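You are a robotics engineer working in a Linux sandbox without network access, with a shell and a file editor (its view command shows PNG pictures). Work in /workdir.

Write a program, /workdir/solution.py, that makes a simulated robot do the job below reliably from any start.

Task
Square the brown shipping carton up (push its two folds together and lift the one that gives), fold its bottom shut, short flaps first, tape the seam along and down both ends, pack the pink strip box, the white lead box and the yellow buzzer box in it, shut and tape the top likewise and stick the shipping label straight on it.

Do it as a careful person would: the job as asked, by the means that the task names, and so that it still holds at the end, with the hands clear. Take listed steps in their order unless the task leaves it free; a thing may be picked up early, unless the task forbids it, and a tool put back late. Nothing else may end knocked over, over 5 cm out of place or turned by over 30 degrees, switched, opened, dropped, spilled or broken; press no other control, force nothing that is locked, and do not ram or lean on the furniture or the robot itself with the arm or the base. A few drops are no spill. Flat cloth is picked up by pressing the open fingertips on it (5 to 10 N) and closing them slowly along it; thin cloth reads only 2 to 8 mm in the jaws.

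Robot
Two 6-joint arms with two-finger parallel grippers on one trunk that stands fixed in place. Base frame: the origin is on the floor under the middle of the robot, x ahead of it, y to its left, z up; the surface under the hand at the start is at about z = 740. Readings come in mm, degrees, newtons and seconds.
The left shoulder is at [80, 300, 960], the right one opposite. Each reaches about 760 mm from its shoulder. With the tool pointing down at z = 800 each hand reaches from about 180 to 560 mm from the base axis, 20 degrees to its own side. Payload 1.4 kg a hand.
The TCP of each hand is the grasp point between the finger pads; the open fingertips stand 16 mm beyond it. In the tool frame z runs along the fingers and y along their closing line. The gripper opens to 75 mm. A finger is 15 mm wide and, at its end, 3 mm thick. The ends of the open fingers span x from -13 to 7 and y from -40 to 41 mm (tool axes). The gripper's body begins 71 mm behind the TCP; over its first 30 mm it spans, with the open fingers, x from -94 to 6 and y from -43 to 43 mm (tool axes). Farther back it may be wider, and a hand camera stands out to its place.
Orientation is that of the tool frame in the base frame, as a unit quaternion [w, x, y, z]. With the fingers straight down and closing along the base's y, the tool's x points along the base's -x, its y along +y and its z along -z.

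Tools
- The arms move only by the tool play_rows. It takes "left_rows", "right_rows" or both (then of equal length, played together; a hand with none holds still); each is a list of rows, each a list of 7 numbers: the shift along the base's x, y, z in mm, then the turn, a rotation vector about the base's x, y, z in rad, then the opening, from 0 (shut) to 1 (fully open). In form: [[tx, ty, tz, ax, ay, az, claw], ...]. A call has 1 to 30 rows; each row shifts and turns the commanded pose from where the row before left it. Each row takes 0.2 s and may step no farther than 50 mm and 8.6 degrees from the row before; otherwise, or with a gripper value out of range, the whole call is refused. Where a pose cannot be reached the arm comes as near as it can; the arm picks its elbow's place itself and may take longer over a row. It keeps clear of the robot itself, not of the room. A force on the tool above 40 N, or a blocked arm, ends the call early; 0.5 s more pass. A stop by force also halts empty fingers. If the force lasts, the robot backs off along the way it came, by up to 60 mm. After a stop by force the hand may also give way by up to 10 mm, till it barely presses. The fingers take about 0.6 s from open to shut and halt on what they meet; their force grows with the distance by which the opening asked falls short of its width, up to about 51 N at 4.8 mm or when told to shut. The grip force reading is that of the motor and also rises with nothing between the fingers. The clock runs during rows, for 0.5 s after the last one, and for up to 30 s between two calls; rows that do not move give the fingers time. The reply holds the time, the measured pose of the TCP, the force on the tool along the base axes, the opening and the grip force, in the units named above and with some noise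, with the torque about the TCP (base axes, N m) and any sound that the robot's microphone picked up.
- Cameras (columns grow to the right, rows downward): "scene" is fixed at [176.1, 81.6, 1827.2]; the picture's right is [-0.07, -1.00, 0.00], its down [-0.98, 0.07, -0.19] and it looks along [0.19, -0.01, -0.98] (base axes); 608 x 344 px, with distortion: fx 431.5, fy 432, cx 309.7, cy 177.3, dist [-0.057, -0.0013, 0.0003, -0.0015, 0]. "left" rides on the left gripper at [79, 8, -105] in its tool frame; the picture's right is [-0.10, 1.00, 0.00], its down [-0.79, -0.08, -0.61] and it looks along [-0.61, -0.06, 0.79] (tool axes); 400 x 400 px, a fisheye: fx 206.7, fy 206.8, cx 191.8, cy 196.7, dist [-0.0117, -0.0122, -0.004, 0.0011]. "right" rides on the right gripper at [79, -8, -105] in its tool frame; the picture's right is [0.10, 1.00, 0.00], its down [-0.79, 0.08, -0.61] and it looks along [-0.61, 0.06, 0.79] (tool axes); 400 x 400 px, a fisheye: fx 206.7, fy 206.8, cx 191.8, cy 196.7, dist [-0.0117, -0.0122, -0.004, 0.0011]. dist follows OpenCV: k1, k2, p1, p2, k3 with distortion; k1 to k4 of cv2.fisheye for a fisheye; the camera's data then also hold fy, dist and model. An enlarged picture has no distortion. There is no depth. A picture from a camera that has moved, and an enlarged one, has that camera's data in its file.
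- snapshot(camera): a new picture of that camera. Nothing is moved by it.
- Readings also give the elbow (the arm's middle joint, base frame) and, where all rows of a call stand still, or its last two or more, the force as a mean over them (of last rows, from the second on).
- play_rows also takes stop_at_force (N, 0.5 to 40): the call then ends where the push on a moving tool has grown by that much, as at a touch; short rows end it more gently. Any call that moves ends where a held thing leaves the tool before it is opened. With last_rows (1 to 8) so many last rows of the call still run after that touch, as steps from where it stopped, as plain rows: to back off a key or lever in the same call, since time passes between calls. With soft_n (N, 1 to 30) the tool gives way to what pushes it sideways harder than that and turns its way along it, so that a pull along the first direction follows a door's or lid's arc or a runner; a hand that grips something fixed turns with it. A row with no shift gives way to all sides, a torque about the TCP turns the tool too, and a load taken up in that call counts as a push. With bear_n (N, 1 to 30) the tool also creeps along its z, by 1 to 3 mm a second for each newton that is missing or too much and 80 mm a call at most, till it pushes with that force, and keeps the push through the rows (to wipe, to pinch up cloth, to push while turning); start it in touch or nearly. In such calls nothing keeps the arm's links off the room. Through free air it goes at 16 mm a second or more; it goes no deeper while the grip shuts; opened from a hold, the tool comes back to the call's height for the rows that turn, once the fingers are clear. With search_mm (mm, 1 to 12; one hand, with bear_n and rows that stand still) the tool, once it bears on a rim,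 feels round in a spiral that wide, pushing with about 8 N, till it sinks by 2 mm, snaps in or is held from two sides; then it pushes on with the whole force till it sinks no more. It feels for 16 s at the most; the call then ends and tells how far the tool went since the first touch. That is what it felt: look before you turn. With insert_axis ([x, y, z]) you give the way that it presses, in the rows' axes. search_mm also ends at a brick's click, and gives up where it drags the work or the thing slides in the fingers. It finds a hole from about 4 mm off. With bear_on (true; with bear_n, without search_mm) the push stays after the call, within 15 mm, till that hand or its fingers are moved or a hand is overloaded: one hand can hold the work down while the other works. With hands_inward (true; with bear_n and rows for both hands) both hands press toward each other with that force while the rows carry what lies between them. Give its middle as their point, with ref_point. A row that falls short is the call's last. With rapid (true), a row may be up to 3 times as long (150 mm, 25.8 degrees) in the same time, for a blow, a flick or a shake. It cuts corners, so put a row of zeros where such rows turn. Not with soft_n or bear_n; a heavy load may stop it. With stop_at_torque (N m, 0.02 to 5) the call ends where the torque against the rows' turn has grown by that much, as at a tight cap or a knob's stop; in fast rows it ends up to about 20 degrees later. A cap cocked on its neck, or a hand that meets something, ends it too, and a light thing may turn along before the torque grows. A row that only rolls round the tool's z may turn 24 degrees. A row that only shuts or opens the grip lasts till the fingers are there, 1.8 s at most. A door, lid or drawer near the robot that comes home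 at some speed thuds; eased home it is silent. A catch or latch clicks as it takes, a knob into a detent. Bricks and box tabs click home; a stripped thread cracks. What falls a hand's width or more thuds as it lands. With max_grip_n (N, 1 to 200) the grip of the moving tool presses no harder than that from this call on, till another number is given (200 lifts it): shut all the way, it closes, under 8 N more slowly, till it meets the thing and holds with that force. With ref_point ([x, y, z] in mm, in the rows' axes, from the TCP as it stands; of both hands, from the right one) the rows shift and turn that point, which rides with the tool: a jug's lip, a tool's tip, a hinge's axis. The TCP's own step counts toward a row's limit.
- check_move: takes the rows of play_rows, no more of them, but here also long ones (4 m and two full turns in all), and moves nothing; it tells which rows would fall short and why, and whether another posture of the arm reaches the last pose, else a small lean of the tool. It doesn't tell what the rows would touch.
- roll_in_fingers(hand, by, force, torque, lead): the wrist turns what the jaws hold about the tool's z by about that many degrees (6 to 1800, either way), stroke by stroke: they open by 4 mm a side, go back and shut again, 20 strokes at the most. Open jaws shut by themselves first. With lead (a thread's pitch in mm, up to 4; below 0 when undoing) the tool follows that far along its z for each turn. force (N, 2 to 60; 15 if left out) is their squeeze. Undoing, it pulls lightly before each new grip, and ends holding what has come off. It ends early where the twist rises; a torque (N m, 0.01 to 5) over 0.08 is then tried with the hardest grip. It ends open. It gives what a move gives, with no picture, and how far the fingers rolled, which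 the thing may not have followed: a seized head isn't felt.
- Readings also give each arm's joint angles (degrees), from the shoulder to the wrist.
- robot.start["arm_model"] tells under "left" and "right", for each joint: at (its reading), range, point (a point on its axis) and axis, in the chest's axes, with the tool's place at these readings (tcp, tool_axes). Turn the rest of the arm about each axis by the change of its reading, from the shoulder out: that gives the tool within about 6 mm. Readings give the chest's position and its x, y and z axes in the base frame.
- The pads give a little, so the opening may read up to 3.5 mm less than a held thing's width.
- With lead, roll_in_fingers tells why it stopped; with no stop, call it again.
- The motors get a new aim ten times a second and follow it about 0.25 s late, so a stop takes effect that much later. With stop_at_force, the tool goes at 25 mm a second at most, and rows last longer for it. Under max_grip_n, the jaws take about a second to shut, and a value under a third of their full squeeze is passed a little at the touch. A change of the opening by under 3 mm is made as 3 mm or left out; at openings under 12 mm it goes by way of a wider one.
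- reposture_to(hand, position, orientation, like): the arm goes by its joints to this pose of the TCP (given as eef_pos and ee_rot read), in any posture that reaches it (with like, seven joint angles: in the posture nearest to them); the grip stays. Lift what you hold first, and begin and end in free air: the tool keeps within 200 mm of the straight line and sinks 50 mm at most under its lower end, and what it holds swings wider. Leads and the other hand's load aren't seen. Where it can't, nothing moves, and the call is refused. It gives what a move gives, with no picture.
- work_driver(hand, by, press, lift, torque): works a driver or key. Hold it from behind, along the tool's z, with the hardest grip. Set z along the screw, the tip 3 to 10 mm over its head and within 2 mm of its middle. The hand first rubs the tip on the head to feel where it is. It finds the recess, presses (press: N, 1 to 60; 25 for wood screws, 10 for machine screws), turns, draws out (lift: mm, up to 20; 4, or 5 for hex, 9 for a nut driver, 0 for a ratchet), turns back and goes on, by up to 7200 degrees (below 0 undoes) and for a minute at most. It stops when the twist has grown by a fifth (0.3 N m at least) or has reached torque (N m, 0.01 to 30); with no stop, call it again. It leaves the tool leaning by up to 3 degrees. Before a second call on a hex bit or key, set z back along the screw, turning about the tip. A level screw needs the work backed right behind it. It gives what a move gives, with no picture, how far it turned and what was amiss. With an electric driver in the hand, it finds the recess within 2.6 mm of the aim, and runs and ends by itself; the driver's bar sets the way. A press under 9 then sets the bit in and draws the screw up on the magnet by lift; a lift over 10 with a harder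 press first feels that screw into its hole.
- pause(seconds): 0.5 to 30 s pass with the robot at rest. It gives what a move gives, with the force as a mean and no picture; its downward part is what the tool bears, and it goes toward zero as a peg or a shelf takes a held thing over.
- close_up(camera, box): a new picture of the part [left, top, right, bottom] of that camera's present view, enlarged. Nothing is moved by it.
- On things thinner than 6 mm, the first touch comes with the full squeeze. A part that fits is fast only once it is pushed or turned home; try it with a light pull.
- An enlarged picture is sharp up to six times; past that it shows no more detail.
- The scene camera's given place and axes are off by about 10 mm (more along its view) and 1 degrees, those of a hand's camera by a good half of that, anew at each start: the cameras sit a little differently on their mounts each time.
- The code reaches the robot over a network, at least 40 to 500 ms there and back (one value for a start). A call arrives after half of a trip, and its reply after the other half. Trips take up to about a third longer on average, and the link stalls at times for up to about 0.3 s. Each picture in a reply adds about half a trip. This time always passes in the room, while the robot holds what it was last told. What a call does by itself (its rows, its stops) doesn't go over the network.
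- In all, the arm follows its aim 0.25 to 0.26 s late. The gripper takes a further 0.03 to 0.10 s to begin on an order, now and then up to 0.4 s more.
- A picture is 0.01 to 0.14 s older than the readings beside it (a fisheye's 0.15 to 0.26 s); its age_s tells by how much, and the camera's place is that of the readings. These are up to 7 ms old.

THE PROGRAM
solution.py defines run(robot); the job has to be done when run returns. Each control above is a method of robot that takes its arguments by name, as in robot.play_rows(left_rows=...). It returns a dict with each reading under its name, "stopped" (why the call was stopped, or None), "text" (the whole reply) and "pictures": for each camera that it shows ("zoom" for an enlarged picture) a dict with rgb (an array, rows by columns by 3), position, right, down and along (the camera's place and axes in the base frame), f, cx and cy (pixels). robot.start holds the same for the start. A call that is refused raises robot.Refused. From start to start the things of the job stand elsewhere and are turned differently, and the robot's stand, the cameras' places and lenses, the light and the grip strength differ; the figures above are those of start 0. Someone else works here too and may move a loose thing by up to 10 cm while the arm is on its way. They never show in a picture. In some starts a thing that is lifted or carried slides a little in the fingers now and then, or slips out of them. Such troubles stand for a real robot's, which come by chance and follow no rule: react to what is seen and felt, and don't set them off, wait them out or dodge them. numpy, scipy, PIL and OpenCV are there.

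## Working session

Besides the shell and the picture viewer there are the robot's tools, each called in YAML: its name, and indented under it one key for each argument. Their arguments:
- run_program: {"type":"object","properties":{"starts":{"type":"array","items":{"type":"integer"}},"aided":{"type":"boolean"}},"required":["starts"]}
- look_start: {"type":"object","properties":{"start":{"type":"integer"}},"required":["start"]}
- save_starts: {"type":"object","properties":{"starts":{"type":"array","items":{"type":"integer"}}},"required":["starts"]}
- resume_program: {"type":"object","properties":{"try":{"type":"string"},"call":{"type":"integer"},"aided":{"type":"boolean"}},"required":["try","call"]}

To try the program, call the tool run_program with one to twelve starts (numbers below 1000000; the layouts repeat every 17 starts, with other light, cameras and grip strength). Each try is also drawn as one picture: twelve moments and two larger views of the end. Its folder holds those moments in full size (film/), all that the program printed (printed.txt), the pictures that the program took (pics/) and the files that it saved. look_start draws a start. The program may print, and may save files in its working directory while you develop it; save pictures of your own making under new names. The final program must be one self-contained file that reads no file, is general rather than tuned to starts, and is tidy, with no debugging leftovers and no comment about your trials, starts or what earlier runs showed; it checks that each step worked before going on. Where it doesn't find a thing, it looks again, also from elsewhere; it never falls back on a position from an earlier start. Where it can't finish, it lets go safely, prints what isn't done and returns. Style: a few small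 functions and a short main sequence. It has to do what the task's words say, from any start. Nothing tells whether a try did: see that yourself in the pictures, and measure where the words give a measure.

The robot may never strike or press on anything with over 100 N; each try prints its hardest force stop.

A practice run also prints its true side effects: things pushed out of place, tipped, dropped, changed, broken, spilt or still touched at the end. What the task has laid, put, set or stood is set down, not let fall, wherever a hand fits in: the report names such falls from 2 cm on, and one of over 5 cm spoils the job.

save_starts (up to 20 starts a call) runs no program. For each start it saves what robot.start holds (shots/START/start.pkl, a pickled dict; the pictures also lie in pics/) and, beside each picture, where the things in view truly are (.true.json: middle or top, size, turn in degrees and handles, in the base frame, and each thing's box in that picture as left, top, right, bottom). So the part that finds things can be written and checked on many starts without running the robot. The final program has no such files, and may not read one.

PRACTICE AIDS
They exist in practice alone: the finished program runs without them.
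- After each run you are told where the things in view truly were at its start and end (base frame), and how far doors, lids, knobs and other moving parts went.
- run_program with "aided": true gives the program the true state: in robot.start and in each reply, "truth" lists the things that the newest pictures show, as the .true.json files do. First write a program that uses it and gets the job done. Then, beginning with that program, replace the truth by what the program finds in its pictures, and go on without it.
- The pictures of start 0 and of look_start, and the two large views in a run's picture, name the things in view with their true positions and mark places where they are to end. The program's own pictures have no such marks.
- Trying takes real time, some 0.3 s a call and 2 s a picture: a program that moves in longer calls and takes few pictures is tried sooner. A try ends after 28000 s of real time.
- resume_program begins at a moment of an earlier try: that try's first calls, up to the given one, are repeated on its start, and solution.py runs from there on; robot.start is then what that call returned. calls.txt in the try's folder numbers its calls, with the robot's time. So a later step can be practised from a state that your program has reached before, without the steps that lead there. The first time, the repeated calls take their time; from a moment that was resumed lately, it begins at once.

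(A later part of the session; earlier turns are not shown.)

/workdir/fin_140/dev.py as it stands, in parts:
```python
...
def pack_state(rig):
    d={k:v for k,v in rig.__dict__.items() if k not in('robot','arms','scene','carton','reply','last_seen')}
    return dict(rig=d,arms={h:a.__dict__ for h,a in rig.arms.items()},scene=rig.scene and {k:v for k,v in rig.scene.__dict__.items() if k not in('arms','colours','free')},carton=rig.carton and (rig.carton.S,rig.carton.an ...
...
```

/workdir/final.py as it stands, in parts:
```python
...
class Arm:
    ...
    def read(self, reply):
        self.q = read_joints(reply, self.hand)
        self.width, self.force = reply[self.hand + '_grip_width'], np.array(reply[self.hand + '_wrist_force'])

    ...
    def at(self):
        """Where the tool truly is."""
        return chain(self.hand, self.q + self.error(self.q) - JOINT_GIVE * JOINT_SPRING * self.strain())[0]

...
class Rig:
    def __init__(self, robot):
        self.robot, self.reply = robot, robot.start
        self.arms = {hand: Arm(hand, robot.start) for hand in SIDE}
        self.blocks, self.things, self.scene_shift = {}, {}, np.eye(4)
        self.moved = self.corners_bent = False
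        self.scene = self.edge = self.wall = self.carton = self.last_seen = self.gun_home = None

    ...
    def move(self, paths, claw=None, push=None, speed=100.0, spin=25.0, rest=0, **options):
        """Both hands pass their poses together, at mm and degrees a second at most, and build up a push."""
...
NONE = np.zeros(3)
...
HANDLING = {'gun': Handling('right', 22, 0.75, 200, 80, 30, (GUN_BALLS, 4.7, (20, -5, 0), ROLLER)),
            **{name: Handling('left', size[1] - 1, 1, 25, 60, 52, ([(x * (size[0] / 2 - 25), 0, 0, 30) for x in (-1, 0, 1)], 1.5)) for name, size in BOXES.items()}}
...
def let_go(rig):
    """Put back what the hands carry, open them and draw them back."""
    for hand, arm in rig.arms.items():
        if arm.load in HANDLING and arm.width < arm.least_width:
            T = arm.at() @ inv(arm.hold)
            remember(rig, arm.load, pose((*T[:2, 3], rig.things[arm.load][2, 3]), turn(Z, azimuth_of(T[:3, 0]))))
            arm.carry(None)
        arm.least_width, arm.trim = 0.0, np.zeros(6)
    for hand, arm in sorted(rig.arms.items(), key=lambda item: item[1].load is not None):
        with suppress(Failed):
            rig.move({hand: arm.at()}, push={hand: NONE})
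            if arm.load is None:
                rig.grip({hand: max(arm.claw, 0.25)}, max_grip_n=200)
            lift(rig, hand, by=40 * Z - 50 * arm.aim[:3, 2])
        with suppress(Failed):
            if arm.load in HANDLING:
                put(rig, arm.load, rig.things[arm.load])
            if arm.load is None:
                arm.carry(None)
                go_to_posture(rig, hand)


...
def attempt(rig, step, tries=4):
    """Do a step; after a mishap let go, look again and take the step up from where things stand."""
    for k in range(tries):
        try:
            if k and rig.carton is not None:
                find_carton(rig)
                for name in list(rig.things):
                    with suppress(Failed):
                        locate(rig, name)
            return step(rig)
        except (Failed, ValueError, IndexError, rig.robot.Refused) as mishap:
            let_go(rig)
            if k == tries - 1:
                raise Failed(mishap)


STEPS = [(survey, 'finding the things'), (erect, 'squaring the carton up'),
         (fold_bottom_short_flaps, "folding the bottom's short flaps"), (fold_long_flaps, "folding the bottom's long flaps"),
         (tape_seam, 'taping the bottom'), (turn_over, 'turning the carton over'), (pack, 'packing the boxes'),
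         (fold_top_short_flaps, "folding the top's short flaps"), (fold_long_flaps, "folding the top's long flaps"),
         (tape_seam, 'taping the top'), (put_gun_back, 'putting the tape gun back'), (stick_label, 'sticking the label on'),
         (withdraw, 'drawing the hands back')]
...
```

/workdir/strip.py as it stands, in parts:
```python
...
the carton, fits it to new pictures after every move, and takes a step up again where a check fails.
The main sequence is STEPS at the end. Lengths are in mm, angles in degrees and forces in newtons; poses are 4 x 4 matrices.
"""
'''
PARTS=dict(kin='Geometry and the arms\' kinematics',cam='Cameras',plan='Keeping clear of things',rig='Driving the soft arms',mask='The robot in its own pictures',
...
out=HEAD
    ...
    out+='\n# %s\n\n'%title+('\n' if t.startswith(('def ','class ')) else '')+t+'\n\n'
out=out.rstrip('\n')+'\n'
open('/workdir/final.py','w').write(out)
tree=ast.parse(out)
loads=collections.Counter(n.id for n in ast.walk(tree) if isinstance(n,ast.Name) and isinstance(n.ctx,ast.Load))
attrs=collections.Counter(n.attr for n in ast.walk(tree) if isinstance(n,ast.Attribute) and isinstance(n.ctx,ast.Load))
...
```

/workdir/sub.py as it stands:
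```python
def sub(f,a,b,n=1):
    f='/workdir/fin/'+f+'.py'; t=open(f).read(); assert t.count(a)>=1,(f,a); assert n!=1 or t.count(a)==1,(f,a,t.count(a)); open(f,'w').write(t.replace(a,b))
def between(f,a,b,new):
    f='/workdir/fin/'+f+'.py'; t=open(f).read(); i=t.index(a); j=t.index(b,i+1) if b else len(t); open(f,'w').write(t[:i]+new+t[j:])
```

```bash
cd /workdir; cat fin/track.py
```

```text
from carton import *

EDGE_SPOTS = np.array([np.roll((1, side, along), 0) if k == 0 else (1, along, side) for k in (0, 1) for side in (-1, 1) for along in np.linspace(-0.86, 0.86, 7)], float)
EDGE_OUT = np.where(np.abs(EDGE_SPOTS) == 1, EDGE_SPOTS, 0) * (0, 1, 1)
EDGE_RUN = np.abs(EDGE_OUT[:, [0, 2, 1]])
CARTON = {'card': 1, 'tape': 0.8, 'green': -1, 'grey': -0.8, 'pink': -0.3, 'yellow': -0.3, 'red': -0.3}
TICKS = np.linspace(-1, 1, 41)
NAMES = ('x', 'y', 'yaw', 'walls', *FLAPS)


def depths(panels, eye, points):
    """How far behind each point its line of sight passes through each panel; inf where it misses."""
    normals = units(np.cross(panels[:, 1], panels[:, 2]))
    local = np.linalg.inv(np.stack([panels[:, 1], panels[:, 2], normals], 1))
    start, ways = (eye - panels[:, :1]) @ local, units(points - eye) @ local
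    far = -start[..., 2] / (ways[..., 2] + 1e-9)
    hit = (np.abs(start + far[..., None] * ways).max(-1) < 1) & (far > 0)
    return np.where(hit, far - np.linalg.norm(points - eye, axis=1), np.inf)


def edge_profiles(view, carton, reach):
    """For the edge spots that a view shows: their numbers, their directions across the edge, and how well the picture fits each shift that way."""
    panels, eye = carton.panels(), view.T[:3, 3]
    points, runs, outs = ((table @ panels).reshape(-1, 3) for table in (EDGE_SPOTS, EDGE_RUN, EDGE_OUT))
    normals = units(np.cross(runs, outs))
    across = units(np.cross(runs, points - eye))
    across *= np.sign((across * outs).sum(1))[:, None]
    points = points + 2 * np.abs((normals * across).sum(1))[:, None] * across
    beyond = depths(panels, eye, points + 3.5 * across)
    parallel = np.abs(normals[::len(EDGE_SPOTS)] @ normals.T) > 0.94
    px = view.project(points + np.array([0 * across, across, units(runs)]))
    shown = np.flatnonzero((beyond.min(0) > -12) & ~(parallel & (beyond < 25)).any(0) & (depths(panels, eye, points - 2.5 * across).min(0) > -25)
                           & np.isfinite(px).all((0, 2)) & (resample(view, view.free, points[None])[0] > 0.5))
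    if not len(shown):
        return shown, across[shown], np.zeros((0, len(TICKS))), np.zeros(0), np.zeros(0)
    spot, step, run = (a[shown, None, None] for a in (px[0], px[1] - px[0], px[2] - px[0]))
    scale = np.linalg.norm(step, axis=-1, keepdims=True)
    lines = spot + reach * TICKS[:, None] * step + vec(-2.5, 0, 2.5)[:, None, None] * run
    half = np.maximum(max(1.0, reach / 20), 1.0 / scale) * step
    inner, outer = (cv2.remap(view.layers, (lines + s * half).reshape(len(shown), -1, 2).astype(np.float32), None, cv2.INTER_LINEAR).reshape(len(shown), 3, -1, 4) for s in (-1, 1))
    free = np.minimum(inner[..., 3], outer[..., 3]).min(1) > 0.99
    change = ((inner - outer)[..., :2].mean(1) ** 2).sum(-1)
    edge = change / (change + 100) * free
    card = (inner + outer)[..., 2].mean(1) / 2
    outline = np.isinf(beyond.min(0))[shown]
    behind = np.exp(-np.abs(TICKS[:, None] - TICKS) * 3) * (TICKS[:, None] > TICKS + 0.06) / 5
    weight = np.sqrt(np.linalg.norm(runs[shown], axis=1) / 60) * (0.8 if view.camera == 'scene' else np.minimum(1, scale.ravel() / 0.9))
    inside, outside = (free - card) @ behind.T, card @ behind
    fit = edge - 0.4 * free - 0.25 * inside - 0.1 * outline[:, None] * outside
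    return shown, across[shown], fit * weight[:, None], weight, outline


def varied(carton, change):
    return carton.changed(*change[:3], **{name: carton.angles[name] + c for name, c in zip(NAMES[3:], change[3:])})


def strayed(carton, guess):
    """The change that leads from the guess to the carton."""
    turns = {name: carton.angles[name] for name in NAMES[3:]}
    S = guess.changed(**turns).S
    yaw = azimuth_of(turn(Z, -azimuth_of(S[:3, 0])) @ carton.S[:3, 0])
    return np.r_[(carton.S - S)[:2, 3], yaw, [turns[name] - guess.angles[name] for name in turns]]


def snug(views, carton, reach, guess, spread):
    """Shift the carton's edges by up to reach so that they fit the pictures best; also gives the fit."""
    spots = [(EDGE_SPOTS @ varied(carton, change).panels()).reshape(-1, 3) for change in np.eye(9, 8)]
    found = [edge_profiles(view, carton, reach) for view in views]
    shown, across, fits, weights, outline = (np.concatenate(part) for part in zip(*found))
    slopes = ((np.array(spots[:-1]) - spots[-1])[:, shown] * across).sum(2)
    fits = np.pad(gaussian_filter1d(fits, max(2, 1.2 * 20 / reach), axis=1, mode='nearest'), ((0, 0), (1, 1)), 'minimum')
    rows, off = np.arange(len(shown)), strayed(carton, guess)

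    def score(changes):
        ticks = (changes @ slopes * (20 / reach) + 21.5).clip(0, 42).astype(int)
        return fits[rows, ticks].sum(1) - 1.5 * np.log1p(((off + changes) / spread) ** 2).sum(1)
    random = np.random.default_rng(0)
    middle, width = np.zeros(8), np.minimum(reach * vec(0.4, 0.4, 0.15, 0.2, 0.3, 0.3, 0.3, 0.3), spread)
    for _ in range(8):
        changes = middle + width * random.normal(size=(250, 8))
        best = changes[np.argsort(-score(changes))[:20]]
        middle, width = best.mean(0), 0.3 * width + 0.7 * best.std(0)
    return varied(carton, middle), score(middle[None])[0], weights[outline > 0].sum()


def prepare(view):
    card = evidence(view, CARTON)
    logs = 100 * np.log(cv2.GaussianBlur(view.rgb.astype(np.float32), (0, 0), 0.7) + 8)
    view.layers = np.dstack([logs.mean(2), 1.5 * (logs[..., 0] - logs[..., 1]), card, view.free]).astype(np.float32)


def track(views, guess, loose):
    """The carton near a guess that fits the pictures best, with the angles that are loose; and how well it fits."""
    for view in views:
        prepare(view)
    spread = vec(12, 12, 4, *(25 if name in loose else 3 for name in NAMES[3:]))

    def best_of(cartons, *reaches):
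        for reach in reaches:
            fits = sorted((snug(views, carton, reach, guess, spread) for carton in cartons), key=lambda fit: -fit[1])
            cartons = [fit[0] for fit in fits[:max(2, len(fits) // 4)]]
        return fits[0]

    def unfolded(best):
        for name in loose:
            tried = best_of([best[0].changed(**{name: angle}) for angle in range(2, 104, 12)], 14)[0]
            best = best_of([best[0], tried, tried], 8)
        return best
    best = unfolded(best_of([guess, best_of([guess], 32)[0]], 14, 8))
    for yaw, enough in ((0, 0.2), (22, 0.1), (-22, 0.1)):
        if best[1] < enough * best[2]:
            starts = [guess, guess.changed(**best[0].angles)][:1 + bool(loose)]
            wide = [start.changed(x, y, yaw) for x, y in itertools.product(range(-90, 91, 36), repeat=2) for start in starts]
            best = max(best, unfolded(best_of(wide, 36, 22, 14, 8)), key=lambda fit: fit[1])
    return Carton(best[0].S, **{**guess.angles, **{name: best[0].angles[name] for name in loose}}), best[1] / max(best[2], 1)
```

```bash
cd /workdir; cat > wrap.py <<'E'
import ast, io, re, tokenize, textwrap, functools
W=120
OPS={'or':2,'and':3,'if':2,'else':1.5,'for':0.5,'in':6,'+':5,'-':5,'@':7,'*':8,'/':8,'&':5,'|':5,'<':6,'>':6,'%':5}
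def toks(line):
    return [t for t in tokenize.generate_tokens(io.StringIO(line).readline) if t.type not in (tokenize.NEWLINE,tokenize.NL,tokenize.ENDMARKER,tokenize.INDENT,tokenize.DEDENT)]
def split(line,indent):
    T=toks(line); n=len(T); opener=[]; stack=[]; cand={}; lam=[]
    for i,t in enumerate(T):
        opener.append(stack[-1] if stack else None)
        p=T[i-1] if i else None
        if stack and p.end[1]<t.start[1]:
            d=len(stack)
            if p.string==',' and not (lam and lam[-1]==d): cand[i]=10*d+1
            elif t.string in OPS and p.string not in (',','(','=',':','not') and line[t.end[1]]==' ' and p.string not in OPS: cand[i]=10*d+OPS[t.string]
        if t.string=='lambda': lam.append(len(stack))
        if t.string==':' and lam and lam[-1]==len(stack): lam.pop()
        if t.type==tokenize.OP and t.string in '([{': stack.append(i)
        if t.type==tokenize.OP and t.string in ')]}': stack.pop()
    # commas between 'for' and 'in' are no places to break
    for i,t in enumerate(T):
        if t.string=='for':
            j=i+1
            while T[j].string!='in': cand.pop(j,None); j+=1
    best=[1e9,None]
    def go(i,col,cols,cost,lines):
        if cost>=best[0]: return
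        off=col-T[i].start[1]
        if T[-1].end[1]+off<=W:
            rest=line[T[i].start[1]:]
            c=cost+(4 if len(rest)<16 and lines else 0)
            if c<best[0]: best[:]=[c,lines+[' '*col+rest]]
            return
        for j in sorted(cand,reverse=True):
            if j<=i or T[j-1].end[1]+off>W: continue
            cs=dict(cols); cs.update({k:T[k].start[1]+off for k in range(i,j)})
            c=cs[opener[j]]+1
            if c==indent+4 and line.endswith(':'): c+=4
            length=T[j-1].end[1]+off
            # an inner break must not be followed, on its next line, by an outer level
            go(j,c,cs,cost+12+cand[j]+0.04*(W-length)+0.1*max(0,c-50),lines+[' '*col+line[T[i].start[1]:T[j-1].end[1]]])
    go(0,indent,{},0,[])
    return best
def variants(line):
    yield line,0
    T=toks(line); d=0; cut=None
    if T[0].string=='return': cut=1
    for i,t in enumerate(T):
        if t.type==tokenize.OP and t.string in '([{': d+=1
        if t.type==tokenize.OP and t.string in ')]}': d-=1
        if d==0 and t.string in('=','+=') and cut is None and T[0].string not in('def','for','if','while'): cut=i+1
    if cut: k=T[cut].start[1]; yield line[:k]+'('+line[k:]+')',3
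    if T[0].string in('if','elif','while'): k=T[1].start[1]; yield line[:k]+'('+line[k:-1]+'):',3
def wrap(src):
    L=src.split('\n'); out=[]; spans=[]; start=None
    for t in tokenize.generate_tokens(io.StringIO(src).readline):
        if t.type in(tokenize.NL,tokenize.COMMENT,tokenize.INDENT,tokenize.DEDENT,tokenize.ENDMARKER): continue
        if start is None: start=t.start[0]-1
        if t.type==tokenize.NEWLINE: spans.append((start,t.start[0])); start=None
    for a,b in reversed(spans):
        if max(map(len,L[a:b]))<=W: continue
        indent=len(L[a])-len(L[a].lstrip()); line=' '.join(l.strip() for l in L[a:b]); pad=' '*indent
        if line.startswith('"""'):
            if a==0: print('head too long'); continue
            text=line[3:-3]
            L[a:b]=textwrap.wrap('"""'+text,W,initial_indent=pad,subsequent_indent=pad); 
            k=a+len(textwrap.wrap('"""'+text,W,initial_indent=pad,subsequent_indent=pad))-1
            if k==a:
                w=textwrap.wrap('"""'+text,W-14,initial_indent=pad,subsequent_indent=pad); L[a:a+1]=w; k=a+len(w)-1
            L[k]+='"""'; continue
        c,lines=min(((r[0]+e,r[1]) for v,e in variants(line) for r in [split(v,indent)]),key=lambda r:r[0])
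        if lines is None: print('cannot wrap',line[:60]); continue
        L[a:b]=lines
    new='\n'.join(L)
    def dump(s):
        t=ast.parse(s)
        for n in ast.walk(t):
            if isinstance(n,ast.Constant) and isinstance(n.value,str): n.value=' '.join(n.value.split())
        return ast.dump(t)
    assert dump(new)==dump(src)
    return new
E
python3 - <<'E'
t=open('/workdir/strip.py').read()
t=t.replace("out=out.rstrip('\\n')+'\\n'\n","from wrap import wrap\nout=wrap(out.rstrip('\\n')+'\\n')\n")
t=t.replace("""The main sequence is STEPS at the end. Lengths are in mm, angles in degrees and forces in newtons; poses are 4 x 4 matrices.
""","""The main sequence is STEPS at the end. Lengths are in mm, angles in degrees and forces in newtons; poses are 4 x 4
matrices.
""")
open('/workdir/strip.py','w').write(t)
from sub import *
sub('handle',"""        with suppress(Failed):
            rig.move({hand: arm.at()}, push={hand: NONE})""","""        with suppress(*rig.mishaps):
            rig.move({hand: arm.at()}, push={hand: NONE})""")
sub('handle',"""        with suppress(Failed):
            if arm.load in HANDLING:""","""        with suppress(*rig.mishaps):
            if arm.load in HANDLING:""")
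sub('job',"except (Failed, ValueError, IndexError, rig.robot.Refused) as mishap:","except rig.mishaps as mishap:")
sub('rig',"""        self.robot, self.reply = robot, robot.start
""","""        self.robot, self.reply = robot, robot.start
        self.mishaps = (Failed, ValueError, IndexError, robot.Refused)
""")
sub('dev',"not in('robot','arms',","not in('mishaps','robot','arms',")
E
time python3 strip.py; sed -n 1,60p final.py | head -30; sed -n '/^def parking/,/^def clear_site/p' final.py
```

```text
undefined set()
2591 lines; over 160: 0 over 140: 0 over 120: 0
"""Square a flat carton up, fold and tape its bottom, pack three boxes, fold and tape its top and label it.

The robot first calibrates its joints and cameras by the printed marks that it sees. From then on it keeps a model of
the carton, fits it to new pictures after every move, and takes a step up again where a check fails.
The main sequence is STEPS at the end. Lengths are in mm, angles in degrees and forces in newtons; poses are 4 x 4
matrices.
"""
import copy
import itertools
import re
from collections import namedtuple
from contextlib import suppress
from functools import partial
import numpy as np
import cv2
from scipy.ndimage import gaussian_filter1d
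from scipy.optimize import minimize
from scipy.sparse import coo_matrix
from scipy.sparse.csgraph import connected_components
from scipy.spatial.distance import cdist
from scipy.spatial.transform import Rotation


# Geometry and the arms' kinematics

X, Y, Z = np.eye(3)
SIDE = {'left': 1, 'right': -1}
DOWN = np.diag([-1.0, 1.0, -1.0])
JOINT_LOW = np.array([-140, -88, 16, -88, -88, -118.0])
JOINT_HIGH = np.array([140, 118, 175, 88, 88, 118.0])
def parking(rig, name, tried):
    """A grip on a box, not yet tried, and a free place on the left, out of the carton's way, from which the box can be
    packed."""
    size, B = BOXES[name], rig.things[name]
    others = [rig.blocks[other] for other in (*BOXES, 'carton') if other != name and other in rig.blocks]

    def grip_for(flip, off, tilt, side):
        grip = box_grip(size, off, tilt)
        return pose(R=turn(Z, flip)) @ about(grip[:3, 3], X, side) @ grip

    def place(spot):
        return pose((*spot[:2], TABLE + size[2] / 2), turn(Z, spot[2]))

    def spot_worth(spot):
        P = place(spot)
        rim = apply(P, block(size))
        if (not out_of_the_way(name, P) or rim[:, 0].min() < rig.edge + 10
                or clearance(np.c_[rim, np.full(len(rim), 22)], others) < 0):
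            return -99
        return min(packing_grip(rig, name, P)[1], grip_ease(rig, name, P, grip))
    grips = [g for g in itertools.product((0, 180), (0, -20, 20), range(-60, 41, 10), (0, -12, 12))
             if g[2] + abs(g[3]) < 45 and (name, g[0], g[2]) not in tried]
    way, value = choose(grips, lambda g: 0.04 * abs(g[1]) + 0.06 * abs(g[2]) + 0.3 * abs(g[3]),
                        lambda g: grip_ease(rig, name, B, grip_for(*g)))
    if value > 0:
        grip = grip_for(*way)
        spots = itertools.product(range(240, 641, 20), range(310, 511, 15), range(0, 360, 20))
        spot, room = choose(spots, lambda s: 0.01 * np.hypot(s[0] - B[0, 3], s[1] - 400)
                            + 0.5 * abs(np.sin(np.radians(s[2]))), spot_worth)
        if room > 0:
            tried.add((name, way[0], way[2]))
            return grip, place(spot)


def drag_box(rig, name):
    """Press on a box that the jaws cannot get round and draw it toward the open table."""
    size, B = BOXES[name], rig.things[name]
    by = 75 * unit(vec(430, 300, B[2, 3]) - B[:3, 3])

    def press(way):
        return aimed(apply(B, (size / 2 - (14, 12, 0)) * (*way[:2], 1)), *way[2:])
    ways = itertools.product((0, -1, 1), (0, -1, 1), range(0, 360, 45), (10, 30, 50), (0, -60, 60))
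    way, value = choose(ways, lambda w: abs(w[0]) + abs(w[1]) + 0.05 * w[3],
                        lambda w: ease(rig, 'left', [shifted(press(w), b) for b in (45 * Z, 8 * Z, by + 8 * Z)],
                                       solid(rig, name), 0))
    check(value > -4, 'the %s box is out of reach' % name)
    rig.travel('left', shifted(press(way), 45 * Z), 0)
    rig.move({'left': shifted(press(way), 10 * Z)})
    rig.settle('left')
    rig.move({'left': press(way)}, push={'left': -4 * Z}, speed=15)
    rig.firm({'left': [shifted(press(way), s * by) for s in (0.3, 0.6, 1)]}, {'left': 2 * unit(by) - 4 * Z},
             {'left': Z}, speed=50)
    lift(rig, 'left', by=70 * Z)
    remember(rig, name, shifted(B, by))
    for other in BOXES.keys() & rig.things.keys():
        locate(rig, other)


def clear_site(rig):
real	0m0.729s
user	0m0.689s
sys	0m0.032s
```

```bash
cd /workdir; cp final.py solution.py; cp final.py final_v1.py; grep -n "log(\|status(\|#D\|truth\|DEV" solution.py | head
```

```text
710:        logs = 100 * np.log(cv2.GaussianBlur(view.rgb.astype(np.float32), (0, 0), 0.6) + 2)
961:    logs = 100 * np.log(resample(view, cv2.GaussianBlur(view.rgb.astype(np.float32), (0, 0), 1), grid) + 2)
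1315:    logs = 100 * np.log(cv2.GaussianBlur(view.rgb.astype(np.float32), (0, 0), 0.7) + 8)
```

run_program:
  starts: [1000,1001,1002,1003,1004,1005]

```text
start 1000: the program ran to its end; ended at 1104 s after 788 calls; force stops 0; side effects: none; picture: runs/141_start1000/film.png
truly, at the start (base frame, mm): brown shipping carton middle [365.0, -102.0, 742.0], turned -83.0 degrees; pink strip box middle [557.0, -39.0, 758.0], turned 89.0 degrees; brown shipping carton inside top [320.0, -107.0, 818.0], turned -83.0 degrees; white lead box middle [389.0, 237.0, 759.0], turned 34.0 degrees; yellow buzzer box middle [328.0, 114.0, 757.0], turned 42.0 degrees; shipping label middle [594.0, -382.0, 815.0], turned -115.0 degrees; brown shipping carton back bottom flap middle [295.0, -261.0, 751.0], turned to 0.0 degrees (shut 90.0, open 0.0); brown shipping carton back wall middle [383.0, -251.0, 751.0], turned to 178.0 degrees (shut 90.0, open 0.0); brown shipping carton front bottom flap middle [276.0, -113.0, 742.0], turned to 0.0 degrees (shut 90.0, open 0.0); brown shipping carton back top flap middle [471.0, -240.0, 751.0], turned to 0.0 degrees (shut 90.0, open 0.0); brown shipping carton left wall middle [360.0, -67.0, 748.0], turned to 2.0 degrees (shut 90.0, open 0.0); brown shipping carton left bottom flap middle [276.0, -77.0, 748.0], turned to 0.0 degrees (shut 90.0, open 0.0); brown shipping carton left top flap middle [445.0, -57.0, 748.0], turned to 0.0 degrees (shut 90.0, open 0.0); brown shipping carton front top flap middle [453.0, -91.0, 742.0], turned to 0.0 degrees (shut 90.0, open 0.0); label feeder middle [617.0, -393.0, 777.0], turned -115.0 degrees; red tape gun middle [479.0, -562.0, 769.0], turned 4.0 degrees
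truly, at the end (base frame, mm): brown shipping carton middle [236.0, -290.0, 866.0], turned -57.0 degrees; pink strip box middle [516.0, 410.0, 758.0], turned -97.0 degrees; brown shipping carton inside top [300.0, -248.0, 911.0], turned -57.0 degrees; white lead box middle [379.0, 416.0, 759.0], turned 3.0 degrees; yellow buzzer box middle [343.0, 324.0, 757.0], turned -178.0 degrees; shipping label middle [594.0, -382.0, 815.0], turned -115.0 degrees; brown shipping carton right bottom flap middle [345.0, -313.0, 923.0], turned to 75.4 degrees (shut 90.0, open 0.0); brown shipping carton front bottom flap middle [249.0, -281.0, 952.0], turned to 24.4 degrees (shut 90.0, open 0.0); brown shipping carton back bottom flap middle [375.0, -210.0, 955.0], turned to -10.8 degrees (shut 90.0, open 0.0); brown shipping carton right wall middle [364.0, -345.0, 866.0], turned to 86.2 degrees (shut 90.0, open 0.0); brown shipping carton back wall middle [369.0, -214.0, 866.0], turned to 93.8 degrees (shut 90.0, open 0.0); brown shipping carton left bottom flap middle [254.0, -181.0, 885.0], turned to 136.7 degrees (shut 90.0, open 0.0); brown shipping carton left wall middle [241.0, -158.0, 866.0], turned to 86.2 degrees (shut 90.0, open 0.0); brown shipping carton front top flap middle [236.0, -289.0, 778.0], turned to 1.4 degrees (shut 90.0, open 0.0); brown shipping carton back top flap middle [369.0, -213.0, 778.0], turned to -0.7 degrees (shut 90.0, open 0.0); brown shipping carton left top flap middle [241.0, -158.0, 782.0], turned to 0.0 degrees (shut 90.0, open 0.0)
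truly, parts that move: brown shipping carton back bottom flap turns from 90 (shut) to 0 (open) degrees: 0 at the start, -58.7 to 83.5 on the way, -10.8 at the end; brown shipping carton back wall turns from 90 (shut) to 0 (open) degrees: 178 at the start, 61.5 to 178 on the way, 93.8 at the end; brown shipping carton front bottom flap turns from 90 (shut) to 0 (open) degrees: 0 at the start, -4.1 to 70 on the way, 24.4 at the end; brown shipping carton back top flap turns from 90 (shut) to 0 (open) degrees: 0 at the start, -12.1 to 2 on the way, -0.7 at the end; brown shipping carton left wall turns from 90 (shut) to 0 (open) degrees: 2 at the start, 2 to 118.5 on the way, 86.2 at the end; brown shipping carton left bottom flap turns from 90 (shut) to 0 (open) degrees: 0 at the start, 0 to 147.1 on the way, 136.7 at the end; brown shipping carton left top flap turns from 90 (shut) to 0 (open) degrees: 0 at the start, 0 to 0 on the way, 0 at the end; brown shipping carton front top flap turns from 90 (shut) to 0 (open) degrees: 0 at the start, -0.9 to 4.1 on the way, 1.4 at the end
Stopped, as an arm cannot get any farther. Not done: taping the bottom, turning the carton over, packing the boxes, folding the top's short flaps, folding the top's long flaps, taping the top, putting the tape gun back, sticking the label on, drawing the hands back.

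start 1001: the program ran to its end; ended at 722 s after 612 calls; force stops 0; side effects: none; picture: runs/141_start1001/film.png
truly, at the start (base frame, mm): pink strip box middle [366.0, 252.0, 758.0], turned 144.0 degrees; brown shipping carton inside top [311.0, 31.0, 818.0], turned -122.0 degrees; white lead box middle [220.0, 367.0, 759.0], turned -120.0 degrees; yellow buzzer box middle [423.0, 382.0, 757.0], turned 95.0 degrees; shipping label middle [460.0, -293.0, 815.0], turned -90.0 degrees; brown shipping carton back bottom flap middle [195.0, -73.0, 751.0], turned to 0.0 degrees (shut 90.0, open 0.0); brown shipping carton back wall middle [271.0, -120.0, 751.0], turned to 178.0 degrees (shut 90.0, open 0.0); brown shipping carton front bottom flap middle [273.0, 54.0, 742.0], turned to 0.0 degrees (shut 90.0, open 0.0); brown shipping carton left bottom flap middle [295.0, 82.0, 748.0], turned to 0.0 degrees (shut 90.0, open 0.0); brown shipping carton left wall middle [367.0, 38.0, 748.0], turned to 2.0 degrees (shut 90.0, open 0.0); brown shipping carton back top flap middle [346.0, -166.0, 751.0], turned to 0.0 degrees (shut 90.0, open 0.0); brown shipping carton front top flap middle [425.0, -39.0, 742.0], turned to 0.0 degrees (shut 90.0, open 0.0); brown shipping carton left top flap middle [440.0, -7.0, 748.0], turned to 0.0 degrees (shut 90.0, open 0.0); label feeder middle [486.0, -293.0, 777.0], turned -90.0 degrees; leaflet middle [694.0, -5.0, 873.0], turned -87.0 degrees
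truly, at the end (base frame, mm): brown shipping carton middle [344.0, -163.0, 866.0], turned -45.0 degrees; pink strip box middle [365.0, 476.0, 758.0], turned 179.0 degrees; brown shipping carton inside top [398.0, -109.0, 911.0], turned -45.0 degrees; white lead box middle [247.0, 371.0, 759.0], turned -122.0 degrees; yellow buzzer box middle [423.0, 382.0, 757.0], turned 95.0 degrees; shipping label middle [461.0, -294.0, 815.0], turned -89.0 degrees; brown shipping carton front bottom flap middle [354.0, -153.0, 953.0], turned to 21.7 degrees (shut 90.0, open 0.0); brown shipping carton right bottom flap middle [456.0, -163.0, 923.0], turned to 74.6 degrees (shut 90.0, open 0.0); brown shipping carton right wall middle [480.0, -191.0, 866.0], turned to 86.7 degrees (shut 90.0, open 0.0); red tape gun middle [350.0, -456.0, 769.0], turned 27.0 degrees; brown shipping carton front top flap middle [345.0, -163.0, 778.0], turned to 1.5 degrees (shut 90.0, open 0.0); label feeder middle [487.0, -294.0, 777.0], turned -89.0 degrees; brown shipping carton left bottom flap middle [342.0, -55.0, 889.0], turned to 128.6 degrees (shut 90.0, open 0.0); brown shipping carton back bottom flap middle [468.0, -50.0, 953.0], turned to -21.9 degrees (shut 90.0, open 0.0); brown shipping carton right top flap middle [480.0, -190.0, 782.0], turned to 1.4 degrees (shut 90.0, open 0.0); brown shipping carton left wall middle [322.0, -33.0, 866.0], turned to 86.7 degrees (shut 90.0, open 0.0)
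truly, parts that move: brown shipping carton back bottom flap turns from 90 (shut) to 0 (open) degrees: 0 at the start, -59 to 85.2 on the way, -21.9 at the end; brown shipping carton back wall turns from 90 (shut) to 0 (open) degrees: 178 at the start, 58.3 to 178 on the way, 93.3 at the end; brown shipping carton front bottom flap turns from 90 (shut) to 0 (open) degrees: 0 at the start, -2 to 73.3 on the way, 21.7 at the end; brown shipping carton left bottom flap turns from 90 (shut) to 0 (open) degrees: 0 at the start, 0 to 131.1 on the way, 128.6 at the end; brown shipping carton left wall turns from 90 (shut) to 0 (open) degrees: 2 at the start, 2 to 121.7 on the way, 86.7 at the end; brown shipping carton back top flap turns from 90 (shut) to 0 (open) degrees: 0 at the start, -9.5 to 2.6 on the way, 0.2 at the end; brown shipping carton front top flap turns from 90 (shut) to 0 (open) degrees: 0 at the start, -1.3 to 4.2 on the way, 1.5 at the end; brown shipping carton left top flap turns from 90 (shut) to 0 (open) degrees: 0 at the start, -0.1 to 0 on the way, -0.1 at the end
Stopped, as the left hand cannot reach its place. Not done: taping the bottom, turning the carton over, packing the boxes, folding the top's short flaps, folding the top's long flaps, taping the top, putting the tape gun back, sticking the label on, drawing the hands back.

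start 1002: the program ran to its end; ended at 1839 s after 1147 calls; force stops 0; side effects: none; picture: runs/141_start1002/film.png
truly, at the start (base frame, mm): pink strip box middle [240.0, 113.0, 758.0], turned -9.0 degrees; brown shipping carton inside top [403.0, -188.0, 818.0], turned -177.0 degrees; white lead box middle [399.0, 237.0, 759.0], turned 1.0 degrees; yellow buzzer box middle [512.0, 153.0, 757.0], turned 44.0 degrees; shipping label middle [455.0, -450.0, 815.0], turned -90.0 degrees; brown shipping carton back wall middle [255.0, -240.0, 751.0], turned to 178.0 degrees (shut 90.0, open 0.0); brown shipping carton back top flap middle [259.0, -328.0, 751.0], turned to 0.0 degrees (shut 90.0, open 0.0); brown shipping carton back bottom flap middle [251.0, -151.0, 751.0], turned to 0.0 degrees (shut 90.0, open 0.0); brown shipping carton left wall middle [440.0, -231.0, 748.0], turned to 2.0 degrees (shut 90.0, open 0.0); brown shipping carton front top flap middle [409.0, -322.0, 742.0], turned to 0.0 degrees (shut 90.0, open 0.0); brown shipping carton front bottom flap middle [401.0, -144.0, 742.0], turned to 0.0 degrees (shut 90.0, open 0.0); brown shipping carton left top flap middle [444.0, -316.0, 748.0], turned to 0.0 degrees (shut 90.0, open 0.0); brown shipping carton left bottom flap middle [436.0, -147.0, 748.0], turned to 0.0 degrees (shut 90.0, open 0.0); label feeder middle [481.0, -450.0, 777.0], turned -90.0 degrees; red tape gun middle [344.0, -576.0, 769.0], turned 10.0 degrees; leaflet middle [669.0, -130.0, 873.0], turned -90.0 degrees
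truly, at the end (base frame, mm): brown shipping carton middle [342.0, 255.0, 792.0], turned -71.0 degrees; pink strip box middle [237.0, 213.0, 765.0], turned -73.0 degrees; white lead box middle [284.0, 289.0, 766.0], turned -68.0 degrees; yellow buzzer box middle [322.0, 187.0, 764.0], turned -70.0 degrees; shipping label middle [455.0, -450.0, 815.0], turned -90.0 degrees; brown shipping carton front top flap middle [318.0, 246.0, 871.0], turned to 42.0 degrees (shut 90.0, open 0.0); brown shipping carton left top flap middle [248.0, 297.0, 840.0], turned to 88.5 degrees (shut 90.0, open 0.0); brown shipping carton back top flap middle [225.0, 207.0, 870.0], turned to 45.5 degrees (shut 90.0, open 0.0); brown shipping carton right top flap middle [293.0, 156.0, 840.0], turned to 88.6 degrees (shut 90.0, open 0.0); brown shipping carton left bottom flap middle [248.0, 297.0, 745.0], turned to 89.7 degrees (shut 90.0, open 0.0); brown shipping carton back wall middle [199.0, 198.0, 792.0], turned to 92.6 degrees (shut 90.0, open 0.0); brown shipping carton front bottom flap middle [306.0, 242.0, 742.0], turned to 90.0 degrees (shut 90.0, open 0.0); brown shipping carton right wall middle [307.0, 121.0, 792.0], turned to 87.4 degrees (shut 90.0, open 0.0); label feeder middle [481.0, -450.0, 777.0], turned -90.0 degrees; red tape gun middle [400.0, -585.0, 786.0], turned 21.0 degrees
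truly, parts that move: brown shipping carton back wall turns from 90 (shut) to 0 (open) degrees: 178 at the start, 60 to 178 on the way, 92.6 at the end; brown shipping carton back top flap turns from 90 (shut) to 0 (open) degrees: 0 at the start, -1.6 to 90.3 on the way, 45.5 at the end; brown shipping carton back bottom flap turns from 90 (shut) to 0 (open) degrees: 0 at the start, -6.7 to 90.3 on the way, 90 at the end; brown shipping carton left wall turns from 90 (shut) to 0 (open) degrees: 2 at the start, 2 to 120 on the way, 87.4 at the end; brown shipping carton front top flap turns from 90 (shut) to 0 (open) degrees: 0 at the start, -6.6 to 90.3 on the way, 42 at the end; brown shipping carton front bottom flap turns from 90 (shut) to 0 (open) degrees: 0 at the start, -1.5 to 90.3 on the way, 90 at the end; brown shipping carton left top flap turns from 90 (shut) to 0 (open) degrees: 0 at the start, -1.5 to 125.6 on the way, 88.5 at the end; brown shipping carton left bottom flap turns from 90 (shut) to 0 (open) degrees: 0 at the start, 0 to 112.3 on the way, 89.7 at the end
Stopped, as cannot find the carton. Not done: taping the top, putting the tape gun back, sticking the label on, drawing the hands back.

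start 1003: the program ran to its end; ended at 1447 s after 1018 calls; force stops 0; side effects: none; picture: runs/141_start1003/film.png
truly, at the start (base frame, mm): pink strip box middle [420.0, 270.0, 758.0], turned 171.0 degrees; brown shipping carton inside top [348.0, 84.0, 818.0], turned -87.0 degrees; white lead box middle [317.0, 406.0, 759.0], turned -175.0 degrees; yellow buzzer box middle [477.0, 471.0, 757.0], turned 65.0 degrees; shipping label middle [613.0, -229.0, 815.0], turned -101.0 degrees; brown shipping carton back bottom flap middle [311.0, -68.0, 751.0], turned to 0.0 degrees (shut 90.0, open 0.0); brown shipping carton front bottom flap middle [303.0, 81.0, 742.0], turned to 0.0 degrees (shut 90.0, open 0.0); brown shipping carton back wall middle [400.0, -64.0, 751.0], turned to 178.0 degrees (shut 90.0, open 0.0); brown shipping carton left bottom flap middle [306.0, 117.0, 748.0], turned to 0.0 degrees (shut 90.0, open 0.0); brown shipping carton left wall middle [390.0, 121.0, 748.0], turned to 2.0 degrees (shut 90.0, open 0.0); brown shipping carton back top flap middle [489.0, -59.0, 751.0], turned to 0.0 degrees (shut 90.0, open 0.0); brown shipping carton front top flap middle [481.0, 91.0, 742.0], turned to 0.0 degrees (shut 90.0, open 0.0); brown shipping carton left top flap middle [475.0, 126.0, 748.0], turned to 0.0 degrees (shut 90.0, open 0.0)
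truly, at the end (base frame, mm): brown shipping carton middle [486.0, 21.0, 792.0], turned -95.0 degrees; shipping label middle [377.0, 29.0, 845.0], turned -3.0 degrees; brown shipping carton left top flap middle [417.0, 98.0, 839.0], turned to 89.8 degrees (shut 90.0, open 0.0); brown shipping carton left wall middle [419.0, 136.0, 792.0], turned to 87.4 degrees (shut 90.0, open 0.0); brown shipping carton right top flap middle [400.0, -48.0, 839.0], turned to 89.8 degrees (shut 90.0, open 0.0); brown shipping carton right wall middle [398.0, -86.0, 792.0], turned to 87.4 degrees (shut 90.0, open 0.0); red tape gun middle [546.0, -393.0, 769.0], turned -10.0 degrees; brown shipping carton back top flap middle [370.0, 25.0, 843.0], turned to 90.1 degrees (shut 90.0, open 0.0); label feeder middle [618.0, -239.0, 777.0], turned -99.0 degrees; brown shipping carton back wall middle [332.0, 29.0, 792.0], turned to 92.6 degrees (shut 90.0, open 0.0); brown shipping carton front top flap middle [448.0, 25.0, 843.0], turned to 90.1 degrees (shut 90.0, open 0.0)
truly, parts that move: brown shipping carton back bottom flap turns from 90 (shut) to 0 (open) degrees: 0 at the start, -6.8 to 90.3 on the way, 90 at the end; brown shipping carton front bottom flap turns from 90 (shut) to 0 (open) degrees: 0 at the start, -1.1 to 90.3 on the way, 90 at the end; brown shipping carton back wall turns from 90 (shut) to 0 (open) degrees: 178 at the start, 62.2 to 178 on the way, 92.6 at the end; brown shipping carton left bottom flap turns from 90 (shut) to 0 (open) degrees: 0 at the start, 0 to 121.4 on the way, 89.7 at the end; brown shipping carton left wall turns from 90 (shut) to 0 (open) degrees: 2 at the start, 2 to 117.8 on the way, 87.4 at the end; brown shipping carton back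 top flap turns from 90 (shut) to 0 (open) degrees: 0 at the start, -2.7 to 90.3 on the way, 90.1 at the end; brown shipping carton front top flap turns from 90 (shut) to 0 (open) degrees: 0 at the start, -7.5 to 90.3 on the way, 90.1 at the end; brown shipping carton left top flap turns from 90 (shut) to 0 (open) degrees: 0 at the start, -1.5 to 127.2 on the way, 89.8 at the end

start 1004: the program ran to its end; ended at 1244 s after 1003 calls; force stops 0; side effects: none; picture: runs/141_start1004/film.png
truly, at the start (base frame, mm): brown shipping carton middle [414.0, 28.0, 742.0], turned -85.0 degrees; pink strip box middle [407.0, 228.0, 758.0], turned -69.0 degrees; brown shipping carton inside top [370.0, 24.0, 818.0], turned -85.0 degrees; white lead box middle [397.0, 392.0, 759.0], turned -108.0 degrees; yellow buzzer box middle [522.0, 283.0, 757.0], turned -89.0 degrees; shipping label middle [536.0, -283.0, 815.0], turned -85.0 degrees; brown shipping carton back bottom flap middle [338.0, -129.0, 751.0], turned to 0.0 degrees (shut 90.0, open 0.0); brown shipping carton front bottom flap middle [326.0, 21.0, 742.0], turned to 0.0 degrees (shut 90.0, open 0.0); brown shipping carton left bottom flap middle [327.0, 56.0, 748.0], turned to 0.0 degrees (shut 90.0, open 0.0); brown shipping carton back wall middle [426.0, -122.0, 751.0], turned to 178.0 degrees (shut 90.0, open 0.0); brown shipping carton left wall middle [412.0, 63.0, 748.0], turned to 2.0 degrees (shut 90.0, open 0.0); brown shipping carton back top flap middle [515.0, -115.0, 751.0], turned to 0.0 degrees (shut 90.0, open 0.0); brown shipping carton front top flap middle [503.0, 35.0, 742.0], turned to 0.0 degrees (shut 90.0, open 0.0); brown shipping carton left top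 flap middle [496.0, 69.0, 748.0], turned to 0.0 degrees (shut 90.0, open 0.0); label feeder middle [562.0, -281.0, 777.0], turned -85.0 degrees
truly, at the end (base frame, mm): brown shipping carton middle [479.0, 27.0, 792.0], turned -85.0 degrees; shipping label middle [373.0, 22.0, 845.0], turned 5.0 degrees; brown shipping carton left top flap middle [398.0, 90.0, 839.0], turned to 89.8 degrees (shut 90.0, open 0.0); brown shipping carton left wall middle [392.0, 128.0, 792.0], turned to 87.4 degrees (shut 90.0, open 0.0); brown shipping carton right top flap middle [408.0, -57.0, 839.0], turned to 89.8 degrees (shut 90.0, open 0.0); brown shipping carton right wall middle [414.0, -95.0, 792.0], turned to 87.4 degrees (shut 90.0, open 0.0); label feeder middle [562.0, -281.0, 777.0], turned -85.0 degrees; brown shipping carton back top flap middle [365.0, 10.0, 843.0], turned to 90.1 degrees (shut 90.0, open 0.0); red tape gun middle [556.0, -472.0, 769.0], turned 0.0 degrees; brown shipping carton front top flap middle [441.0, 24.0, 843.0], turned to 90.1 degrees (shut 90.0, open 0.0); brown shipping carton back wall middle [327.0, 6.0, 792.0], turned to 92.6 degrees (shut 90.0, open 0.0)
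truly, parts that move: brown shipping carton back bottom flap turns from 90 (shut) to 0 (open) degrees: 0 at the start, -6.6 to 90.3 on the way, 90 at the end; brown shipping carton front bottom flap turns from 90 (shut) to 0 (open) degrees: 0 at the start, -3.5 to 90.3 on the way, 90 at the end; brown shipping carton left bottom flap turns from 90 (shut) to 0 (open) degrees: 0 at the start, 0 to 102.8 on the way, 89.7 at the end; brown shipping carton back wall turns from 90 (shut) to 0 (open) degrees: 178 at the start, 64.4 to 178 on the way, 92.6 at the end; brown shipping carton left wall turns from 90 (shut) to 0 (open) degrees: 2 at the start, 2 to 115.6 on the way, 87.4 at the end; brown shipping carton back top flap turns from 90 (shut) to 0 (open) degrees: 0 at the start, -5.6 to 90.3 on the way, 90.1 at the end; brown shipping carton front top flap turns from 90 (shut) to 0 (open) degrees: 0 at the start, -7.5 to 90.3 on the way, 90.1 at the end; brown shipping carton left top flap turns from 90 (shut) to 0 (open) degrees: 0 at the start, -1.5 to 125.6 on the way, 89.8 at the end

start 1005: the program ran to its end; ended at 1322 s after 1080 calls; force stops 0; side effects: none; picture: runs/141_start1005/film.png
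truly, at the start (base frame, mm): brown shipping carton middle [456.0, -8.0, 742.0], turned -72.0 degrees; pink strip box middle [428.0, 278.0, 758.0], turned 28.0 degrees; brown shipping carton inside top [414.0, -21.0, 818.0], turned -72.0 degrees; white lead box middle [602.0, 291.0, 759.0], turned 30.0 degrees; yellow buzzer box middle [696.0, 48.0, 757.0], turned 9.0 degrees; shipping label middle [652.0, -299.0, 815.0], turned -115.0 degrees; brown shipping carton front bottom flap middle [372.0, -35.0, 742.0], turned to 0.0 degrees (shut 90.0, open 0.0); brown shipping carton left bottom flap middle [365.0, 0.0, 748.0], turned to 0.0 degrees (shut 90.0, open 0.0); brown shipping carton back bottom flap middle [418.0, -178.0, 751.0], turned to 0.0 degrees (shut 90.0, open 0.0); brown shipping carton left wall middle [446.0, 26.0, 748.0], turned to 2.0 degrees (shut 90.0, open 0.0); brown shipping carton back wall middle [502.0, -150.0, 751.0], turned to 178.0 degrees (shut 90.0, open 0.0); brown shipping carton left top flap middle [527.0, 52.0, 748.0], turned to 0.0 degrees (shut 90.0, open 0.0); brown shipping carton front top flap middle [541.0, 19.0, 742.0], turned to 0.0 degrees (shut 90.0, open 0.0); brown shipping carton back top flap middle [587.0, -123.0, 751.0], turned to 0.0 degrees (shut 90.0, open 0.0)
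truly, at the end (base frame, mm): brown shipping carton middle [497.0, 5.0, 792.0], turned -89.0 degrees; shipping label middle [389.0, 7.0, 845.0], turned 0.0 degrees; brown shipping carton left top flap middle [420.0, 73.0, 839.0], turned to 89.7 degrees (shut 90.0, open 0.0); brown shipping carton left wall middle [417.0, 112.0, 792.0], turned to 87.4 degrees (shut 90.0, open 0.0); brown shipping carton right top flap middle [421.0, -74.0, 839.0], turned to 89.7 degrees (shut 90.0, open 0.0); brown shipping carton right wall middle [423.0, -112.0, 792.0], turned to 87.4 degrees (shut 90.0, open 0.0); brown shipping carton back top flap middle [382.0, -4.0, 843.0], turned to 90.0 degrees (shut 90.0, open 0.0); brown shipping carton front top flap middle [459.0, 4.0, 843.0], turned to 89.9 degrees (shut 90.0, open 0.0); brown shipping carton back wall middle [344.0, -5.0, 792.0], turned to 92.6 degrees (shut 90.0, open 0.0)
truly, parts that move: brown shipping carton front bottom flap turns from 90 (shut) to 0 (open) degrees: 0 at the start, -3.6 to 90.3 on the way, 90 at the end; brown shipping carton left bottom flap turns from 90 (shut) to 0 (open) degrees: 0 at the start, 0 to 90 on the way, 89.7 at the end; brown shipping carton back bottom flap turns from 90 (shut) to 0 (open) degrees: 0 at the start, -7 to 90.3 on the way, 90 at the end; brown shipping carton left wall turns from 90 (shut) to 0 (open) degrees: 2 at the start, 2 to 115.6 on the way, 87.4 at the end; brown shipping carton back wall turns from 90 (shut) to 0 (open) degrees: 178 at the start, 64.4 to 178 on the way, 92.6 at the end; brown shipping carton left top flap turns from 90 (shut) to 0 (open) degrees: 0 at the start, -3.9 to 124.9 on the way, 89.7 at the end; brown shipping carton front top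 flap turns from 90 (shut) to 0 (open) degrees: 0 at the start, -8.1 to 90.2 on the way, 89.9 at the end; brown shipping carton back top flap turns from 90 (shut) to 0 (open) degrees: 0 at the start, -3.6 to 90.3 on the way, 90 at the end
```

View /workdir/runs/141_start1001/film.png

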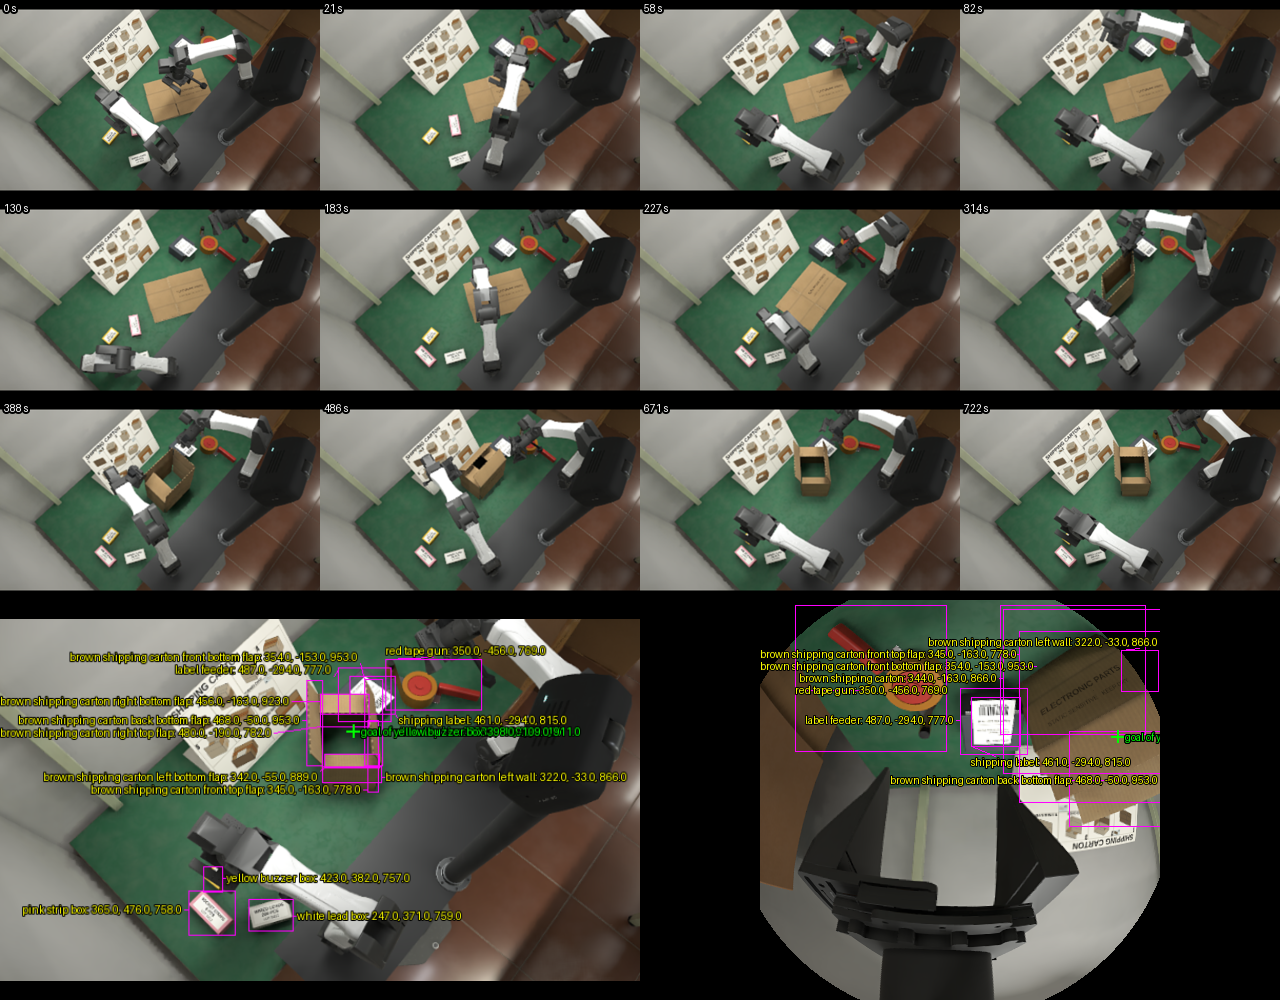

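```bash
cd /workdir; ls runs/141_start1001 runs/141_start1001/film; ls runs/141_start1001/pics | wc -l; ls runs/141_start1001/pics | tail -4; head -c 600 runs/141_start1001/calls.txt; echo; tail -5 runs/141_start1001/calls.txt | cut -c1-250
```

```text
runs/141_start1001:
calls.txt
film
film.png
pics
printed.txt
solution.py

runs/141_start1001/film:
00_0s.png
01_21s.png
02_58s.png
03_82s.png
04_130s.png
05_183s.png
06_227s.png
07_314s.png
08_388s.png
09_486s.png
10_671s.png
11_722s.png
346
651_zoom.json
651_zoom.png
652_left.json
652_left.png
1 1.6 s play_rows
2 4.0 s play_rows
3 4.1 s snapshot
4 4.3 s close_up
5 4.4 s close_up
6 4.5 s close_up
7 4.7 s close_up
8 4.8 s close_up
9 8.3 s play_rows
10 9.4 s pause
11 9.5 s snapshot
12 11.8 s play_rows
13 12.8 s pause
14 12.9 s snapshot
15 16.0 s play_rows
16 17.1 s pause
17 17.2 s snapshot
18 20.1 s play_rows
19 21.2 s pause
20 21.3 s snapshot
21 23.2 s play_rows
22 24.3 s pause
23 24.4 s snapshot
24 25.9 s play_rows
25 26.9 s pause
26 27.0 s snapshot
27 29.1 s play_rows
28 30.2 s pause
29 30.3 s snapshot
30 32.7 s play_rows
31 33.8 s pause
32 34.2 s snapshot
33 36.3 s play_rows
34 37.
608 717.6 s play_rows
609 718.4 s play_rows
610 719.2 s play_rows
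611 720.9 s play_rows
612 722.2 s play_rows
```

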